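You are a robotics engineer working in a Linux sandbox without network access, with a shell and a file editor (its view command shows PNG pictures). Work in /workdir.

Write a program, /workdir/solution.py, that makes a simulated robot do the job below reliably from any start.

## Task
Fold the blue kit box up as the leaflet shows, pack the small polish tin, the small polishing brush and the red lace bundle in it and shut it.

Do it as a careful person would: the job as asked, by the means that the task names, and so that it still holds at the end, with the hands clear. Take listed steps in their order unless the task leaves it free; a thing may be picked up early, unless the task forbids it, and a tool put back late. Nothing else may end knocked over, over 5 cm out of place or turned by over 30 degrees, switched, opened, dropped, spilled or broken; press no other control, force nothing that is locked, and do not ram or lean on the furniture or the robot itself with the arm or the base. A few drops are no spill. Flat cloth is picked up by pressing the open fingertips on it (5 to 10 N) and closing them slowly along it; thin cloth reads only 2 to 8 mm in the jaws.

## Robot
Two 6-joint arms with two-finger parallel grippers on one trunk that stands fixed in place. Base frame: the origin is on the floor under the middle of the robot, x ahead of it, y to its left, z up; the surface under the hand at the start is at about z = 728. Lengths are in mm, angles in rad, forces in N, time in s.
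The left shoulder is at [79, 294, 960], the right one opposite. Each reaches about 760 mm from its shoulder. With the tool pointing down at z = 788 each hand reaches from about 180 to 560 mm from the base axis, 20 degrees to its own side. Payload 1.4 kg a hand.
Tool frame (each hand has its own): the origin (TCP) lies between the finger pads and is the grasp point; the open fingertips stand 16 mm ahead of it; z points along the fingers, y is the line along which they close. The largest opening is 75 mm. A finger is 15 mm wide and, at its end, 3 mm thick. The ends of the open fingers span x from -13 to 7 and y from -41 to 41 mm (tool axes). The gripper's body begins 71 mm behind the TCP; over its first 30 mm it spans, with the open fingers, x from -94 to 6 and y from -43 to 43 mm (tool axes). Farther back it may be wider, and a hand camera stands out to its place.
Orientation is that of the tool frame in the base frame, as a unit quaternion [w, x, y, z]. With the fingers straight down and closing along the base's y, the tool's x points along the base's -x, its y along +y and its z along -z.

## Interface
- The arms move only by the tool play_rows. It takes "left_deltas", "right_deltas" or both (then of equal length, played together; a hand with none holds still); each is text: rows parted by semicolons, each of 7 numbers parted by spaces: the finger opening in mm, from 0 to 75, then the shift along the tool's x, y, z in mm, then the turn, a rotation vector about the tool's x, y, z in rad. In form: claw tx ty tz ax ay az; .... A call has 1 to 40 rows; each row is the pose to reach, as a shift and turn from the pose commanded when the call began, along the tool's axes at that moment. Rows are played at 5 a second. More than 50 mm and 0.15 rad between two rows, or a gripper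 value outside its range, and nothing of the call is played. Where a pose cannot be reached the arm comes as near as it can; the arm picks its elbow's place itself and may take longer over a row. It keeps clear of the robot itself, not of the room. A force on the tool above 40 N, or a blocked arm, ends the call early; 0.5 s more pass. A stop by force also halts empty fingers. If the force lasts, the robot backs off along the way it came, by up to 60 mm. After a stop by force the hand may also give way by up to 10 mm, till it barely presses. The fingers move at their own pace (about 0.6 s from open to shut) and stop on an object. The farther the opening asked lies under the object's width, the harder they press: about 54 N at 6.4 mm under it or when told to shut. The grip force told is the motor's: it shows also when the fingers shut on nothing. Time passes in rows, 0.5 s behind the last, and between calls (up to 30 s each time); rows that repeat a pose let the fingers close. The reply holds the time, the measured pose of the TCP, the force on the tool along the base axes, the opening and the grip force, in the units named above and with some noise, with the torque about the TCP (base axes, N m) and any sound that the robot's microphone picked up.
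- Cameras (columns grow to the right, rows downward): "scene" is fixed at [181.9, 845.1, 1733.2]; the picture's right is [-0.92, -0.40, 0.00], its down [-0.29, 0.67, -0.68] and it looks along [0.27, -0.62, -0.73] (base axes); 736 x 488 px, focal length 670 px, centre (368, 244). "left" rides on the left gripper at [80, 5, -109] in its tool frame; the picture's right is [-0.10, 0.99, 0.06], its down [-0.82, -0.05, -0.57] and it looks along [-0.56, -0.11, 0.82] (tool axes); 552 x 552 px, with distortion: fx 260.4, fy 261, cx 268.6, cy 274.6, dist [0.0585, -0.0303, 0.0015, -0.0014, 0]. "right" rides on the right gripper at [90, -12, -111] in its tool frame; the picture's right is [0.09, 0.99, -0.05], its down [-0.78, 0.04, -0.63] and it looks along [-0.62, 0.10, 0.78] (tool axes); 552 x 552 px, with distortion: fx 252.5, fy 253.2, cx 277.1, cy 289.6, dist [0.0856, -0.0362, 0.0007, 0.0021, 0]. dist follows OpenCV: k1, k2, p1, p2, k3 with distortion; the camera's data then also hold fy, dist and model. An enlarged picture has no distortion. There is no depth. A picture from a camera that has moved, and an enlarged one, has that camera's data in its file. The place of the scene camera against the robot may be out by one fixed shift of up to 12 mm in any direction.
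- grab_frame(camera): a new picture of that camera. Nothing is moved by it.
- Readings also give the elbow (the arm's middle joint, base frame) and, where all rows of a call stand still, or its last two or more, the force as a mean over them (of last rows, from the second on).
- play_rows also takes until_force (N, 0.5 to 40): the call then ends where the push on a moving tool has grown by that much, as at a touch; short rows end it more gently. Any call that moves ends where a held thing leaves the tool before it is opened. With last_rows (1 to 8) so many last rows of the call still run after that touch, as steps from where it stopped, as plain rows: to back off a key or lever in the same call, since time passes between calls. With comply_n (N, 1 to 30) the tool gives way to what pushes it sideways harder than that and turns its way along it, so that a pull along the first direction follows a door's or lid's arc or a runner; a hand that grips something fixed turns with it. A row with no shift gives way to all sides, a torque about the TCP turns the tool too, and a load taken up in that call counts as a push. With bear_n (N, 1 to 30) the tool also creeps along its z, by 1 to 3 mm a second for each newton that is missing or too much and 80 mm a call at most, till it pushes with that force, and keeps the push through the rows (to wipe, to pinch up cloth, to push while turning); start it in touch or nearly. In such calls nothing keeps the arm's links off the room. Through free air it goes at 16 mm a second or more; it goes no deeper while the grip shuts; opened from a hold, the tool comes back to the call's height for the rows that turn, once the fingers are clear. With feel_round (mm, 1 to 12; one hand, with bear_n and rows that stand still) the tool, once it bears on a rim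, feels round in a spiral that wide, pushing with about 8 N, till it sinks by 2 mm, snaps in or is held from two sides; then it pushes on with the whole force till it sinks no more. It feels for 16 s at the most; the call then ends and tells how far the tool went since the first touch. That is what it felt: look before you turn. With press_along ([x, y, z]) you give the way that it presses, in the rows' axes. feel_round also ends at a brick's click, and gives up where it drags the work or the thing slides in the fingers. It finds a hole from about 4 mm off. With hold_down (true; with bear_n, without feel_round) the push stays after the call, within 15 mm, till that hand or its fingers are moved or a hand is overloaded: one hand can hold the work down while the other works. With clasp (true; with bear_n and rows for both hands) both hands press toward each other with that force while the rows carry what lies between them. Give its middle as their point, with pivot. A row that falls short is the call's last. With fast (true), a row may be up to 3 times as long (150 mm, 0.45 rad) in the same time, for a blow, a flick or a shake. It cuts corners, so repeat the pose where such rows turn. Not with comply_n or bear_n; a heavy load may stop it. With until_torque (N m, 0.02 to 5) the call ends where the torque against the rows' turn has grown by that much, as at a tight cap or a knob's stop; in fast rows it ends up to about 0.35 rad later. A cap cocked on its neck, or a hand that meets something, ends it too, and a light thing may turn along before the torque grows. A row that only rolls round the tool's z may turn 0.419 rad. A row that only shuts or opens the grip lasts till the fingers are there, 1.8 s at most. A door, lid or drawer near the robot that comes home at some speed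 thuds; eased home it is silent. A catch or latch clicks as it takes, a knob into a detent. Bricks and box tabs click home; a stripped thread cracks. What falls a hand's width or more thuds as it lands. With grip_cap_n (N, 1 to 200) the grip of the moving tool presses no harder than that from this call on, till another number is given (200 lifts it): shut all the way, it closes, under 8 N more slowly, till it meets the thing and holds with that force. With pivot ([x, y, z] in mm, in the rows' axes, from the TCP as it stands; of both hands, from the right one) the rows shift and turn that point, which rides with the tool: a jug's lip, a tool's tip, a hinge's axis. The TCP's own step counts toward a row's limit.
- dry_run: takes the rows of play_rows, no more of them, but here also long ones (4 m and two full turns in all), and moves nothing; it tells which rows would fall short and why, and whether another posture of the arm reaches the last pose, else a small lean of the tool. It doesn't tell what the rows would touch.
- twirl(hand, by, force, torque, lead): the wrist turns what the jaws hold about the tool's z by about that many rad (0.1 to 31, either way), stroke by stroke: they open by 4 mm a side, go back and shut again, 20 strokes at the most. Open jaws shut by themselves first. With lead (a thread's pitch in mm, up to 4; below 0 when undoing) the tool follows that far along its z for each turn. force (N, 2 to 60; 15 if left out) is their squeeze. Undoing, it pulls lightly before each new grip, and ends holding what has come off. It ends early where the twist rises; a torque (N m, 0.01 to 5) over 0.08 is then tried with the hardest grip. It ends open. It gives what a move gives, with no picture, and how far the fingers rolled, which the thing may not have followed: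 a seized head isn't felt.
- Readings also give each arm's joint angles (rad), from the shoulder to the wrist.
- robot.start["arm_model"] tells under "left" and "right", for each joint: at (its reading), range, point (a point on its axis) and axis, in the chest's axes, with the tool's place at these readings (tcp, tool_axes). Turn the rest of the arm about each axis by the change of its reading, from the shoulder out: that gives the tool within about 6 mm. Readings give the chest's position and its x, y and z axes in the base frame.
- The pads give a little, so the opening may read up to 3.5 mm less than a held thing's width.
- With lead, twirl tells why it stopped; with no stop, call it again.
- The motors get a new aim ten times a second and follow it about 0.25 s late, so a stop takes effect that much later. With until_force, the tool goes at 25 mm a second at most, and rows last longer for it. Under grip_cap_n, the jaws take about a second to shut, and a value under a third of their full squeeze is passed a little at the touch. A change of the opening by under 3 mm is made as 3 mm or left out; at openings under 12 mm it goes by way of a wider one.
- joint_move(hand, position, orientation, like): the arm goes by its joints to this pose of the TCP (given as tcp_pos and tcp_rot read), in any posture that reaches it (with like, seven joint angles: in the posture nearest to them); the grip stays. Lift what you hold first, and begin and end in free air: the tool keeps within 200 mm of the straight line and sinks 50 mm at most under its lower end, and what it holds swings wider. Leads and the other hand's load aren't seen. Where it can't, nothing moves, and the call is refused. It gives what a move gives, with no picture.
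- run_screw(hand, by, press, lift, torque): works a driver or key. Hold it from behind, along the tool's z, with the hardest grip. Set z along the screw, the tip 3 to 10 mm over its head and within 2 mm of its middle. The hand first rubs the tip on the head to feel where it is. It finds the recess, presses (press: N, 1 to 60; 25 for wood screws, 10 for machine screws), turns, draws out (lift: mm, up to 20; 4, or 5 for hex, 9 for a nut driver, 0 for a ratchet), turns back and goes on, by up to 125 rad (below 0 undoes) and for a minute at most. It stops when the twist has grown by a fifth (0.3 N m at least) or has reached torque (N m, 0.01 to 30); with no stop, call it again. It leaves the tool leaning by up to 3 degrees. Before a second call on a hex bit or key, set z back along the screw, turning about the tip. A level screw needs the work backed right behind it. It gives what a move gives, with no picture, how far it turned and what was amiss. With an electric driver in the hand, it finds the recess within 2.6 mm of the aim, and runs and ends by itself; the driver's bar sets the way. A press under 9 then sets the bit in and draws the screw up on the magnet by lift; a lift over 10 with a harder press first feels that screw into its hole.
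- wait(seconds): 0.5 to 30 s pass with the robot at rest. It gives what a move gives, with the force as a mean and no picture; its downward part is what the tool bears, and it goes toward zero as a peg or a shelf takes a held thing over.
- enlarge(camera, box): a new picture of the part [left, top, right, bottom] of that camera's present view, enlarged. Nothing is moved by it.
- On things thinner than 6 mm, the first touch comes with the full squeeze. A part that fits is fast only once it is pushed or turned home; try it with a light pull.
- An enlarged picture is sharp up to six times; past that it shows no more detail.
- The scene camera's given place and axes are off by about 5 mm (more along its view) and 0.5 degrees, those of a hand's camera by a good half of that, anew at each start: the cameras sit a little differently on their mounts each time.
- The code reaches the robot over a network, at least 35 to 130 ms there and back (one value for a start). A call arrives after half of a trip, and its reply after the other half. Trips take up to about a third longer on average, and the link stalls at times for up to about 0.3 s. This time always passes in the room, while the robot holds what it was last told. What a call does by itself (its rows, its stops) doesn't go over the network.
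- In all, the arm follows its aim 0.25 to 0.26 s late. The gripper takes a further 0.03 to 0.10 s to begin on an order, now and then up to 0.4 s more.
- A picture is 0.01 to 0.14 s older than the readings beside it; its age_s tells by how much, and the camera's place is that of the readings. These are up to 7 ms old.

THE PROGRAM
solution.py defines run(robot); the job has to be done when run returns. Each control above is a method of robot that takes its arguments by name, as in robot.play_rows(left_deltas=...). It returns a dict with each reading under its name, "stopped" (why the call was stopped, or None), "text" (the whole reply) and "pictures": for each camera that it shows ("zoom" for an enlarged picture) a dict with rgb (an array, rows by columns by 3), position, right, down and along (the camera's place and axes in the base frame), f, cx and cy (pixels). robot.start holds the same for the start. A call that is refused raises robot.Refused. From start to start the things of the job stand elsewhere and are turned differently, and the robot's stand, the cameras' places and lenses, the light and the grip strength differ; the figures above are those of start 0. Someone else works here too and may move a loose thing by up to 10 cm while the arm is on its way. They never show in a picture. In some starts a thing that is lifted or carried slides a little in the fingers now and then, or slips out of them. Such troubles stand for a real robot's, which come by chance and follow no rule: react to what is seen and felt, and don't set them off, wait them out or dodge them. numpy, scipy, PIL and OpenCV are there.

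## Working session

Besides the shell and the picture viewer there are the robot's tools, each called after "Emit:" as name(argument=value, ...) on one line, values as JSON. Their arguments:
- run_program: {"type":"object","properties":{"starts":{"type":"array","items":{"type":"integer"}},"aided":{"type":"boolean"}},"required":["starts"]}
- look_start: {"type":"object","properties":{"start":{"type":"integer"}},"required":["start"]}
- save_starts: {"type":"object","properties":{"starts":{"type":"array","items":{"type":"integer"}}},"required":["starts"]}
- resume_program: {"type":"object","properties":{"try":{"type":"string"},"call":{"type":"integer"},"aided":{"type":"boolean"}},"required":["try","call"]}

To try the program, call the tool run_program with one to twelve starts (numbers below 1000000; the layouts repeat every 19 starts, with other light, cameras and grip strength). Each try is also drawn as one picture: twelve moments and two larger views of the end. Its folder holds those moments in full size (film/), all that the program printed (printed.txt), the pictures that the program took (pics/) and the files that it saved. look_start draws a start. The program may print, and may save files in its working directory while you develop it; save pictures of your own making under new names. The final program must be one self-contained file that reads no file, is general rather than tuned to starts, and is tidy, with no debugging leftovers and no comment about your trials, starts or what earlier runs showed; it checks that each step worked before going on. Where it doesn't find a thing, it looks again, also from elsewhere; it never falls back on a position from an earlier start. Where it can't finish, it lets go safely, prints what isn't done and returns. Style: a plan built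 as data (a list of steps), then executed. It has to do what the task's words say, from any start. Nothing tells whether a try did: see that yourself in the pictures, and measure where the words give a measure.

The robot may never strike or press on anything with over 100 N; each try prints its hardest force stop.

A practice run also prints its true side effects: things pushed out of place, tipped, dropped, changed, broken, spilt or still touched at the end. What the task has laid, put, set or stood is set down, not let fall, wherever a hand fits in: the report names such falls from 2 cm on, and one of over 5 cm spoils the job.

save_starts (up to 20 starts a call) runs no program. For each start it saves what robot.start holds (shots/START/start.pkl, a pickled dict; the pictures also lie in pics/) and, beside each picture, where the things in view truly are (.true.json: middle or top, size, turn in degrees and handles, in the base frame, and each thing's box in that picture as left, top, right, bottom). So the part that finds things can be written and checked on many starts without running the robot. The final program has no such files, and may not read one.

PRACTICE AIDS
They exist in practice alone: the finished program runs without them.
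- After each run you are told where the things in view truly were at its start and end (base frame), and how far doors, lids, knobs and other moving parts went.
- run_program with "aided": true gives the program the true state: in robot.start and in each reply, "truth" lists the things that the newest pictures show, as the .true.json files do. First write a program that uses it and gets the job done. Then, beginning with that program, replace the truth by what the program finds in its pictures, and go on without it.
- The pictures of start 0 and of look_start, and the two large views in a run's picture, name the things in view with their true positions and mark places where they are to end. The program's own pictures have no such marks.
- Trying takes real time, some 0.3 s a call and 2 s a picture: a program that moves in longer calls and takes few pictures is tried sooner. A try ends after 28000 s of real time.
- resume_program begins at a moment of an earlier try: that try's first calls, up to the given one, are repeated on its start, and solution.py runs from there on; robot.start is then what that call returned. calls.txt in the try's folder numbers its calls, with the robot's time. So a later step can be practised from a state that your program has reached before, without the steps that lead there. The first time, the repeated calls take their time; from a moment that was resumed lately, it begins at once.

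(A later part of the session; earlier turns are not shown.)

Emit:
run_program(starts=[334,338], aided=true)

```text
start 334: the program crashed; ended at 784 s after 332 calls; force stops 0; side effects: none; picture: runs/100_start334/film.png
truly, at the start (base frame, mm): blue kit box middle [467.0, 95.0, 728.0], turned -155.0 degrees; small polish tin middle [406.0, 353.0, 736.0], turned 175.0 degrees; blue kit box inside top [467.0, 94.0, 729.0], turned -155.0 degrees; small polishing brush middle [320.0, 318.0, 737.0], turned -171.0 degrees; red lace bundle middle [369.0, -274.0, 735.0], turned -166.0 degrees; blue kit box right back ear middle [397.0, -36.0, 728.0], turned to 0.0 degrees (shut 90.0, open 0.0); blue kit box right side middle [359.0, 44.0, 728.0], turned to 0.0 degrees (shut 90.0, open 0.0); blue kit box right lid wing middle [444.0, -111.0, 728.0], turned to 0.0 degrees (shut 90.0, open 0.0); blue kit box inner wall middle [406.0, 222.0, 728.0], turned to 0.0 degrees (shut 90.0, open 0.0); blue kit box right front ear middle [320.0, 127.0, 728.0], turned to -0.0 degrees (shut 90.0, open 0.0); blue kit box wall top middle [417.0, 199.0, 728.0], turned to -0.0 degrees (shut 90.0, open 0.0); blue kit box back wall middle [505.0, 14.0, 728.0], turned to -0.0 degrees (shut 90.0, open 0.0); blue kit box front wall middle [428.0, 176.0, 728.0], turned to -0.0 degrees (shut 90.0, open 0.0); blue kit box lid middle [541.0, -61.0, 728.0], turned to -0.0 degrees (shut 90.0, open 0.0); blue kit box lid flap middle [575.0, -133.0, 728.0], turned to 0.0 degrees (shut 90.0, open 0.0); blue kit box left front ear middle [535.0, 229.0, 728.0], turned to -0.0 degrees (shut 90.0, open 0.0)
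truly, at the end (base frame, mm): blue kit box middle [426.0, 8.0, 728.0], turned -90.0 degrees; small polish tin middle [406.0, 353.0, 736.0], turned 175.0 degrees; blue kit box inside top [428.0, 8.0, 729.0], turned -90.0 degrees; small polishing brush middle [320.0, 318.0, 737.0], turned -171.0 degrees; red lace bundle middle [369.0, -274.0, 735.0], turned -166.0 degrees; blue kit box left side middle [426.0, 105.0, 751.0], turned to 89.3 degrees (shut 90.0, open 0.0); blue kit box right side middle [426.0, -88.0, 751.0], turned to 89.3 degrees (shut 90.0, open 0.0); blue kit box left front ear middle [363.0, 77.0, 751.0], turned to 89.6 degrees (shut 90.0, open 0.0); blue kit box right front ear middle [362.0, -60.0, 751.0], turned to 89.6 degrees (shut 90.0, open 0.0); blue kit box left back ear middle [490.0, 80.0, 751.0], turned to 89.2 degrees (shut 90.0, open 0.0); blue kit box right back ear middle [489.0, -63.0, 751.0], turned to 89.1 degrees (shut 90.0, open 0.0); blue kit box wall top middle [363.0, 9.0, 773.0], turned to 91.0 degrees (shut 90.0, open 0.0); blue kit box inner wall middle [366.0, 9.0, 751.0], turned to 88.1 degrees (shut 90.0, open 0.0); blue kit box front wall middle [359.0, 9.0, 751.0], turned to 89.3 degrees (shut 90.0, open 0.0); blue kit box back wall middle [514.0, 8.0, 734.0], turned to 16.1 degrees (shut 90.0, open 0.0); blue kit box left lid wing middle [598.0, 117.0, 757.0], turned to 0.4 degrees (shut 90.0, open 0.0)
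truly, parts that move: blue kit box right back ear turns from 90 (shut) to 0 (open) degrees: 0 at the start, -28 to 158.1 on the way, 89.1 at the end; blue kit box right side turns from 90 (shut) to 0 (open) degrees: 0 at the start, 0 to 146.7 on the way, 89.3 at the end; blue kit box right lid wing turns from 90 (shut) to 0 (open) degrees: 0 at the start, 0 to 0 on the way, 0 at the end; blue kit box inner wall turns from 90 (shut) to 0 (open) degrees: 0 at the start, 0 to 109.4 on the way, 88.1 at the end; blue kit box right front ear turns from 90 (shut) to 0 (open) degrees: -0 at the start, -28.1 to 153.8 on the way, 89.6 at the end; blue kit box wall top turns from 90 (shut) to 0 (open) degrees: -0 at the start, -0 to 98.6 on the way, 91 at the end; blue kit box back wall turns from 90 (shut) to 0 (open) degrees: -0 at the start, -0.2 to 44 on the way, 16.1 at the end; blue kit box front wall turns from 90 (shut) to 0 (open) degrees: -0 at the start, -0 to 90.8 on the way, 89.3 at the end
roll the front wall over and lock it: a move was cut short (right hand out of reach, approached as far as the arm can: row 1 (row 1: the arm can't take that pose from this posture; short by 0.0 mm and 0.052 rad))
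probe only

start 338: the program crashed; ended at 906 s after 357 calls; force stops 0; side effects: none; picture: runs/100_start338/film.png
truly, at the start (base frame, mm): blue kit box middle [463.0, -5.0, 739.0], turned -92.0 degrees; small polish tin middle [688.0, 190.0, 747.0], turned 60.0 degrees; blue kit box inside top [465.0, -5.0, 741.0], turned -92.0 degrees; small polishing brush middle [452.0, 231.0, 749.0], turned 128.0 degrees; red lace bundle middle [455.0, -267.0, 747.0], turned -139.0 degrees; blue kit box right front ear middle [367.0, -120.0, 739.0], turned to -0.0 degrees (shut 90.0, open 0.0); blue kit box inner wall middle [323.0, 1.0, 739.0], turned to 0.0 degrees (shut 90.0, open 0.0); blue kit box wall top middle [348.0, 0.0, 739.0], turned to -0.0 degrees (shut 90.0, open 0.0); blue kit box front wall middle [374.0, -1.0, 739.0], turned to -0.0 degrees (shut 90.0, open 0.0); blue kit box right side middle [458.0, -124.0, 739.0], turned to 0.0 degrees (shut 90.0, open 0.0); blue kit box right back ear middle [547.0, -127.0, 739.0], turned to 0.0 degrees (shut 90.0, open 0.0); blue kit box left front ear middle [376.0, 118.0, 739.0], turned to -0.0 degrees (shut 90.0, open 0.0); blue kit box back wall middle [552.0, -8.0, 739.0], turned to -0.0 degrees (shut 90.0, open 0.0); blue kit box left side middle [468.0, 114.0, 739.0], turned to 0.0 degrees (shut 90.0, open 0.0); shaped foam pad middle [389.0, -423.0, 743.0], turned 19.0 degrees; blue kit box right lid wing middle [635.0, -120.0, 739.0], turned to 0.0 degrees (shut 90.0, open 0.0)
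truly, at the end (base frame, mm): blue kit box middle [440.0, 8.0, 739.0], turned -90.0 degrees; small polish tin middle [575.0, 254.0, 747.0], turned 59.0 degrees; blue kit box inside top [441.0, 8.0, 741.0], turned -90.0 degrees; small polishing brush middle [413.0, 267.0, 749.0], turned -174.0 degrees; red lace bundle middle [455.0, -267.0, 747.0], turned -139.0 degrees; blue kit box right side middle [439.0, -89.0, 762.0], turned to 89.2 degrees (shut 90.0, open 0.0); blue kit box left side middle [440.0, 105.0, 762.0], turned to 89.2 degrees (shut 90.0, open 0.0); blue kit box left front ear middle [377.0, 76.0, 762.0], turned to 89.6 degrees (shut 90.0, open 0.0); blue kit box right front ear middle [376.0, -60.0, 762.0], turned to 89.6 degrees (shut 90.0, open 0.0); blue kit box right back ear middle [504.0, -64.0, 762.0], turned to 87.3 degrees (shut 90.0, open 0.0); blue kit box left back ear middle [504.0, 79.0, 762.0], turned to 87.6 degrees (shut 90.0, open 0.0); blue kit box wall top middle [376.0, 8.0, 784.0], turned to 90.4 degrees (shut 90.0, open 0.0); blue kit box front wall middle [373.0, 8.0, 762.0], turned to 89.3 degrees (shut 90.0, open 0.0); blue kit box back wall middle [528.0, 7.0, 745.0], turned to 15.8 degrees (shut 90.0, open 0.0); blue kit box right lid wing middle [611.0, -102.0, 768.0], turned to 0.0 degrees (shut 90.0, open 0.0); blue kit box left lid wing middle [613.0, 116.0, 768.0], turned to 0.0 degrees (shut 90.0, open 0.0)
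truly, parts that move: blue kit box right front ear turns from 90 (shut) to 0 (open) degrees: -0 at the start, -26.3 to 153.6 on the way, 89.6 at the end; blue kit box inner wall turns from 90 (shut) to 0 (open) degrees: 0 at the start, 0 to 109.1 on the way, 88.7 at the end; blue kit box wall top turns from 90 (shut) to 0 (open) degrees: -0 at the start, -0 to 98.6 on the way, 90.4 at the end; blue kit box front wall turns from 90 (shut) to 0 (open) degrees: -0 at the start, -0 to 91 on the way, 89.3 at the end; blue kit box right side turns from 90 (shut) to 0 (open) degrees: 0 at the start, 0 to 145.5 on the way, 89.2 at the end; blue kit box right back ear turns from 90 (shut) to 0 (open) degrees: 0 at the start, -26.3 to 158 on the way, 87.3 at the end; blue kit box left front ear turns from 90 (shut) to 0 (open) degrees: -0 at the start, -21 to 152.2 on the way, 89.6 at the end; blue kit box back wall turns from 90 (shut) to 0 (open) degrees: -0 at the start, -0.2 to 42.1 on the way, 15.8 at the end
roll the front wall over and lock it: a move was cut short (right hand out of reach, approached as far as the arm can: row 1 (row 1: the arm can't take that pose from this posture; short by 0.0 mm and 0.07 rad))
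probe only
```

```bash
cd /workdir && cp bak/h/solution_final.py solution.py; for s in 334 338; do grep -B14 -A3 ">> right hand out" runs/100_start$s/log.txt | cut -c1-190; echo; done
```

```text
      meas 0.766 0.623 1.916 0.300 0.248 0.813 | order 0.782 0.671 1.935 0.376 0.290 0.786 | 0.747 0.670 1.894 0.270 0.233 0.829 9
    297 roll_fron  r(27,-59,20 lag 1,-4,-8 g18.4) lF31 wt=89 iw=72 rfe=90 lfe=90 box416,5,-90.0
    298 ease_off  l(41,5,17 lag 2,0,1 g0.0) wt=71 iw=104 rs=89 ls=88 box428,8,-90.6
      meas 0.756 0.632 1.904 0.262 0.208 0.827 | order 0.747 0.670 1.894 0.270 0.233 0.829 | 0.747 0.670 1.894 0.270 0.233 0.829 6
    299 lock_fron  r(23,-53,20 lag 5,-10,-8 g10.1) iw=107
      meas 0.756 0.632 1.904 0.264 0.211 0.826 | order 0.747 0.606 1.891 0.302 0.233 0.829 | 0.748 0.670 1.912 0.270 0.233 0.828 8
    300 lock_fron  r(23,-54,20 lag 5,-9,-8 g9.7)
      meas 0.756 0.632 1.904 0.267 0.215 0.824 | order 0.747 0.606 1.891 0.302 0.233 0.829 | 0.748 0.670 1.912 0.270 0.233 0.828 8
    301 lock_fron  r(24,-54,20 lag 4,-9,-8 g9.4)
      meas 0.754 0.632 1.904 0.267 0.218 0.824 | order 0.747 0.606 1.891 0.302 0.233 0.829 | 0.748 0.670 1.912 0.270 0.233 0.828 8
    302 lock_fron  r(24,-54,20 lag 4,-9,-8 g9.4) iw=108
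    303 travel  l(62,-67,50 lag -2,7,-2 g0.0)
    304 lock_fron  l(65,-73,42 lag -5,13,6 F 0,0,-30 g0.0) lF33
      meas 0.752 0.632 1.904 0.269 0.224 0.824 | order 0.748 0.670 1.912 0.270 0.233 0.828 | 0.748 0.670 1.912 0.270 0.233 0.828 5
  >> right hand out of reach, approached as far as the arm can: row 1 (row 1: the arm can't take that pose from this posture; short by 0.0 mm and 0.052 rad)
  >> heard: click, click
    307 lock_fron  r(28,-63,21 lag 0,0,0 g43.6) wt=90 iw=89
roll the front wall over and lock it: a move was cut short (right hand out of reach, approached as far as the arm can: row 1 (row 1: the arm can't take that pose from this posture; short by 

      meas 0.756 0.599 1.885 0.325 0.271 0.799 | order 0.767 0.650 1.911 0.393 0.302 0.773 | 0.734 0.650 1.869 0.283 0.244 0.813 9
    322 roll_fron  r(25,-59,23 lag 3,-4,-11 g18.7) lF30 wt=95 iw=63
    323 ease_off  l(42,6,20 lag 1,-1,-2 g0.0) fw=88 wt=83 iw=82 ls=89 box438,8,-90.0
      meas 0.742 0.607 1.869 0.290 0.222 0.815 | order 0.734 0.650 1.869 0.283 0.244 0.813 | 0.734 0.650 1.869 0.283 0.244 0.813 6
    324 lock_fron  r(22,-50,24 lag 6,-13,-12 g15.1) iw=84
      meas 0.742 0.607 1.869 0.288 0.222 0.815 | order 0.734 0.587 1.866 0.320 0.244 0.813 | 0.735 0.650 1.892 0.283 0.244 0.812 8
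    325 lock_fron  r(21,-50,24 lag 7,-13,-12 g14.3) wt=79 iw=89 rs=89 box440,8,-90.0
      meas 0.744 0.607 1.869 0.286 0.222 0.815 | order 0.734 0.587 1.866 0.320 0.244 0.813 | 0.735 0.650 1.892 0.283 0.244 0.812 8
    326 lock_fron  r(21,-51,24 lag 7,-12,-12 g13.2) wt=76 iw=94
      meas 0.744 0.607 1.871 0.284 0.224 0.815 | order 0.734 0.587 1.866 0.320 0.244 0.813 | 0.735 0.650 1.892 0.283 0.244 0.812 8
    327 lock_fron  r(21,-51,24 lag 7,-12,-12 g12.2) wt=73 iw=99
    328 travel  l(62,-66,52 lag -2,6,-4 g0.0) wt=71 iw=103
    329 lock_fron  l(66,-72,41 lag -6,12,7 F 0,0,-30 g0.0) lF32 iw=107
      meas 0.740 0.609 1.871 0.284 0.232 0.810 | order 0.735 0.650 1.892 0.283 0.244 0.812 | 0.735 0.650 1.892 0.283 0.244 0.812 5
  >> right hand out of reach, approached as far as the arm can: row 1 (row 1: the arm can't take that pose from this posture; short by 0.0 mm and 0.07 rad)
    332 lock_fron  r(28,-64,25 lag 0,0,0 g43.7)
roll the front wall over and lock it: a move was cut short (right hand out of reach, approached as far as the arm can: row 1 (row 1: the arm can't take that pose from this posture; short by 
      meas 0.742 0.606 1.869 0.288 0.229 0.808 | order 0.738 0.628 1.874 0.277 0.221 0.818 | 0.738 0.628 1.874 0.277 0.218 0.818 5
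```

```bash
cd /workdir && for s in 334 338; do grep -v "^      meas" runs/100_start$s/log.txt | grep -A30 ">> right hand out" | cut -c1-170; echo; done; grep -h -E "lock_fron  r" runs/093*/log.txt runs/078*/log.txt runs/080*/log.txt | cut -c1-70 | grep -v g4 | awk '{print $3,$5,$6}' | tr '\n' ' '
```

```text
  >> right hand out of reach, approached as far as the arm can: row 1 (row 1: the arm can't take that pose from this posture; short by 0.0 mm and 0.052 rad)
  >> heard: click, click
    307 lock_fron  r(28,-63,21 lag 0,0,0 g43.6) wt=90 iw=89
roll the front wall over and lock it: a move was cut short (right hand out of reach, approached as far as the arm can: row 1 (row 1: the arm can't take that pose from thi
    308 let_go  l(58,-61,53 lag 2,-5,-4 g0.0) r(28,-62,20 lag -1,-1,1 g43.6)
    309 let_go  l(58,-61,53 lag 2,-5,-4 g0.0) r(28,-63,20 lag -1,-1,1 g57.6)
    310 let_go  l(77,-64,91 lag 2,-1,-1 g0.0) r(39,-65,92 lag 1,0,-2 g57.6)
    311 let_go  l(169,-68,91 lag 0,3,-1 g0.0) r(170,-63,93 lag 0,-1,-3 g57.6)
    314 travel  l(141,100,150 lag -1,0,0 g0.0) r(139,100,151 lag 1,0,-1 g0.0)
    317 travel  l(136,-14,115 lag -1,-1,0 g0.0) r(135,-16,115 lag 0,1,0 g0.0)
  fit 319 [428.   9. 726.] -90.0 err [-9.  -4.3  3.7] -0.5 fw=89 wt=90(-5) iw=89(+7) bw=16 f=0(+3) rs=89 rfe=90 rbe=89 ls=89 lfe=90 lbe=89
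    320 travel  r(30,-66,10 lag -2,3,2 g55.8) l(60,-61,64 lag 0,1,1 g0.0)
    321 lock_fron  r(29,-66,10 lag -1,3,2 g8.6) box426,9,-90.0
    322 travel  l(60,-61,49 lag 0,1,-1 g0.0)
    323 lock_fron  l(65,-67,39 lag -5,7,9 F 0,0,-30 g0.0) lF32
    324 lock_fron  r(28,-64,9 lag -1,4,3 g43.6) lF31
    325 ease_off  l(60,-59,65 lag 0,-1,-2 g0.0)
    326 lock_fron  r(25,-59,74 lag 2,-1,-4 g43.6)
    327 travel  l(139,101,152 lag 1,-1,-2 g0.0) r(142,100,151 lag -2,0,-1 g0.0)
    330 travel  l(134,-14,114 lag 1,-1,1 g0.0) r(135,-15,116 lag 0,0,-1 g0.0)
  fit 332 [426.   8. 726.] -90.0 err [-8.5 -3.5  3.5] -0.8 fw=89 wt=91(-5) iw=88(+8) bw=16 f=0(+3) rs=89 rfe=90 rbe=89 ls=89 lfe=90 lbe=89
  fit end [426.   8. 726.] -90.0 err [-8.5 -3.5  3.5] -0.8 fw=89 wt=91 iw=88 bw=16 f=0(+3) rs=89 rfe=90 rbe=89 ls=89 lfe=90 lbe=89
## 16 move the tray to where the lid can be worked t=784 cpu 130 rss 314
## end t=784 calls 332

  >> right hand out of reach, approached as far as the arm can: row 1 (row 1: the arm can't take that pose from this posture; short by 0.0 mm and 0.07 rad)
    332 lock_fron  r(28,-64,25 lag 0,0,0 g43.7)
roll the front wall over and lock it: a move was cut short (right hand out of reach, approached as far as the arm can: row 1 (row 1: the arm can't take that pose from thi
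    333 let_go  l(60,-62,55 lag 1,-5,-3 g0.0) r(28,-63,24 lag 0,-1,0 g43.7)
    334 let_go  l(60,-62,55 lag 1,-5,-3 g0.0) r(29,-62,24 lag 0,-2,0 g57.5)
    335 let_go  l(79,-64,92 lag 1,-2,-2 g0.0) r(41,-64,92 lag 0,-1,-2 g57.5)
    336 let_go  l(171,-62,92 lag 0,-2,-2 g0.0) r(170,-66,93 lag -1,-1,-3 g57.5)
    339 travel  l(139,100,150 lag 1,0,0 g0.0) r(140,100,152 lag 0,0,-2 g0.0)
    342 travel  l(136,-16,115 lag -1,1,0 g0.0) r(136,-15,114 lag -1,0,1 g0.0)
  fit 344 [441.   8. 738.] -90.0 err [-13.5  -2.8  -3.1] -0.5 fw=90 wt=70(+14) iw=107(-12) bw=16 rs=89 rfe=90 rbe=87 ls=88 lfe=90(-4) lbe=88
    345 travel  r(30,-66,10 lag -2,3,2 g56.3) l(60,-60,64 lag 0,0,1 g0.0)
    346 lock_fron  r(30,-65,10 lag -2,2,2 g8.6) iw=109
    347 travel  l(60,-60,51 lag 0,0,-3 g0.0)
    348 lock_fron  l(65,-65,41 lag -5,5,7 F 0,0,-30 g0.0) lF32 wt=73 iw=107
  >> heard: click, click
    349 lock_fron  r(28,-63,10 lag -2,2,2 g43.7) lF32 wt=90 iw=89
    350 ease_off  l(57,-54,69 lag 3,-6,-6 g0.0)
    351 lock_fron  r(25,-59,73 lag 2,-2,-3 g43.7)
    352 travel  l(140,101,151 lag 0,-1,-1 g0.0) r(142,101,150 lag -2,-1,0 g0.0)
    355 travel  l(135,-16,115 lag 0,1,0 g0.0) r(135,-14,115 lag 0,-1,0 g0.0)
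  fit 357 [440.   8. 738.] -90.6 err [-14.2  -3.6  -3.2] -0.2 fw=89 wt=90(-6) iw=89(+6) bw=16 rs=89 rfe=90 rbe=87 ls=89 lfe=90(-4) lbe=88
  fit end [440.   8. 738.] -90.6 err [-14.2  -3.6  -3.2] -0.2 fw=89 wt=90 iw=89 bw=16 rs=89 rfe=90 rbe=87 ls=89 lfe=90 lbe=88
## 16 move the tray to where the lid can be worked t=906 cpu 217 rss 450
## end t=906 calls 357

r(23,-52,23 5,-11,-11 g12.8) r(23,-52,22 5,-11,-10 g11.3) r(23,-54,21 5,-9,-9 g9.3) r(28,-61,21 0,-2,-9 g8.5) r(25,-64,19 3,1,-7 g8.8) r(23,-57,20 5,-6,-8 g8.5) r(28,-65,17 0,2,-5 g8.5) r(25,-56,21 3,-7,-9 g15.6) r(25,-56,21 3,-7,-9 g14.6) r(25,-55,21 3,-8,-9 g13.5) r(25,-55,20 3,-8,-8 g12.5) r(29,-64,12 -1,1,0 g8.6) r(29,-65,20 -1,2,-8 g8.6) r(21,-52,22 7,-11,-10 g11.5) r(21,-53,20 7,-10,-8 g9.8) r(21,-53,20 7,-10,-8 g9.5) r(21,-53,20 7,-10,-8 g9.3) r(28,-64,19 0,1,-7 g8.6) r(24,-54,21 4,-9,-9 g12.2) r(24,-54,21 4,-9,-9 g11.5) r(25,-54,20 3,-9,-8 g9.5) r(24,-54,20 4,-9,-8 g9.4) r(22,-51,24 6,-12,-12 g13.9) r(21,-50,24 7,-13,-12 g12.5) r(21,-51,23 7,-12,-11 g11.6) r(21,-52,23 7,-11,-11 g9.6) r(27,-65,12 1,2,0 g8.6) r(20,-53,21 8,-10,-9 g11.9) r(21,-52,20 7,-11,-8 g11.2) r(21,-53,20 7,-10,-8 g9.9) r(22,-54,20 6,-9,-8 g9.5) r(23,-54,23 5,-9,-11 g15.4) r(22,-53,23 6,-10,-11 g14.0) r(22,-53,23 6,-10,-11 g13.2) r(21,-52,23 7,-11,-11 g12.4) r(28,-65,12 0,2,0 g8.6) r(25,-64,19 3,1,-7 g8.6) r(24,-58,19 4,-5,-7 g17.4) r(23,-56,20 5,-7,-8 g14.3) r(24,-57,19 4,-6,-7 g12.4) r(24,-58,18 4,-5,-6 g9.6) 
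```

```bash
cd /workdir && cmp solution.py bak/h/solution_final.py && echo same; grep -n "#" solution.py | cut -c1-130; grep -n "print(" solution.py
```

```text
same
26:# ---------------------------------------------------------------- geometry
56:# -------------------------------------------------------------------- arms
59:PLATE_MIDDLE, PLATE_REACH = vec(0, 0, 808), vec(148, 416, 41)      # the plate that the arms' posts stand on
60:TIP = 16.0                                  # from the TCP to the fingertips
61:CAMERA = vec(85, 0, -126)                   # from the fingertips, in tool axes
64:STIFFNESS = vec(80, 80, 80, 10, 10, 10) * 1e3               # N mm / rad
69:# What parts the readings from the true pose, and the spread of each part.
355:# ----------------------------------------------------------- the box's shape
356:#
357:# Box frame: the origin is on the table under the middle of the floor, X runs along
358:# the front wall to the right, Y from the front wall to the lid, and Z is up.
504:# ---------------------------------------------------------------- pictures
556:        self.wobble = np.zeros(6)           # this picture's own error of pose
564:        self.tint = ((tint - wood) / (card - wood)).astype(np.float32)      # 0 on wood, 1 on card
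623:# ------------------------------------------------------------ finding the box
824:# ------------------------------------------------- finding the things to pack
894:    least: float            # the likeness under which it counts as not seen
895:    column: float           # where along the box it is packed
1032:# ------------------------------------------------------- the hands at the box
1033:#
1034:# Poses are told in the box frame as for the right hand; for the left hand they are mirrored.
1243:# ---------------------------------------------------------- carrying things
1245:LOW, HIGH = 32.0, 66.0                      # things are carried this high over the table, and over the box's wall
1255:    rise: float                             # of the fingertips over the thing's underside
1440:# ------------------------------------------------------------ getting ready
1457:# Spots on the rim, and the force with which a finger there turns the pinned blank to the left.
1638:# ------------------------------------------------------------------ folding
1771:ROLL_AT = 28.0                              # where along the front wall it is rolled
1913:# ----------------------------------------------------------------- shutting
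2014:# ----------------------------------------------------------------- the plan
2021:    creases: dict = field(default_factory=dict)     # the least, the likely and the greatest angle after the step
2023:    locks: tuple = ()                               # the creases that it locks square, which no angle tells
2083:        print(f'{step.name}: {trouble}')
2105:            print('Not done:', '; '.join(left.name for left in steps[index:]))
2107:    print('The box is folded, packed and shut.')
```

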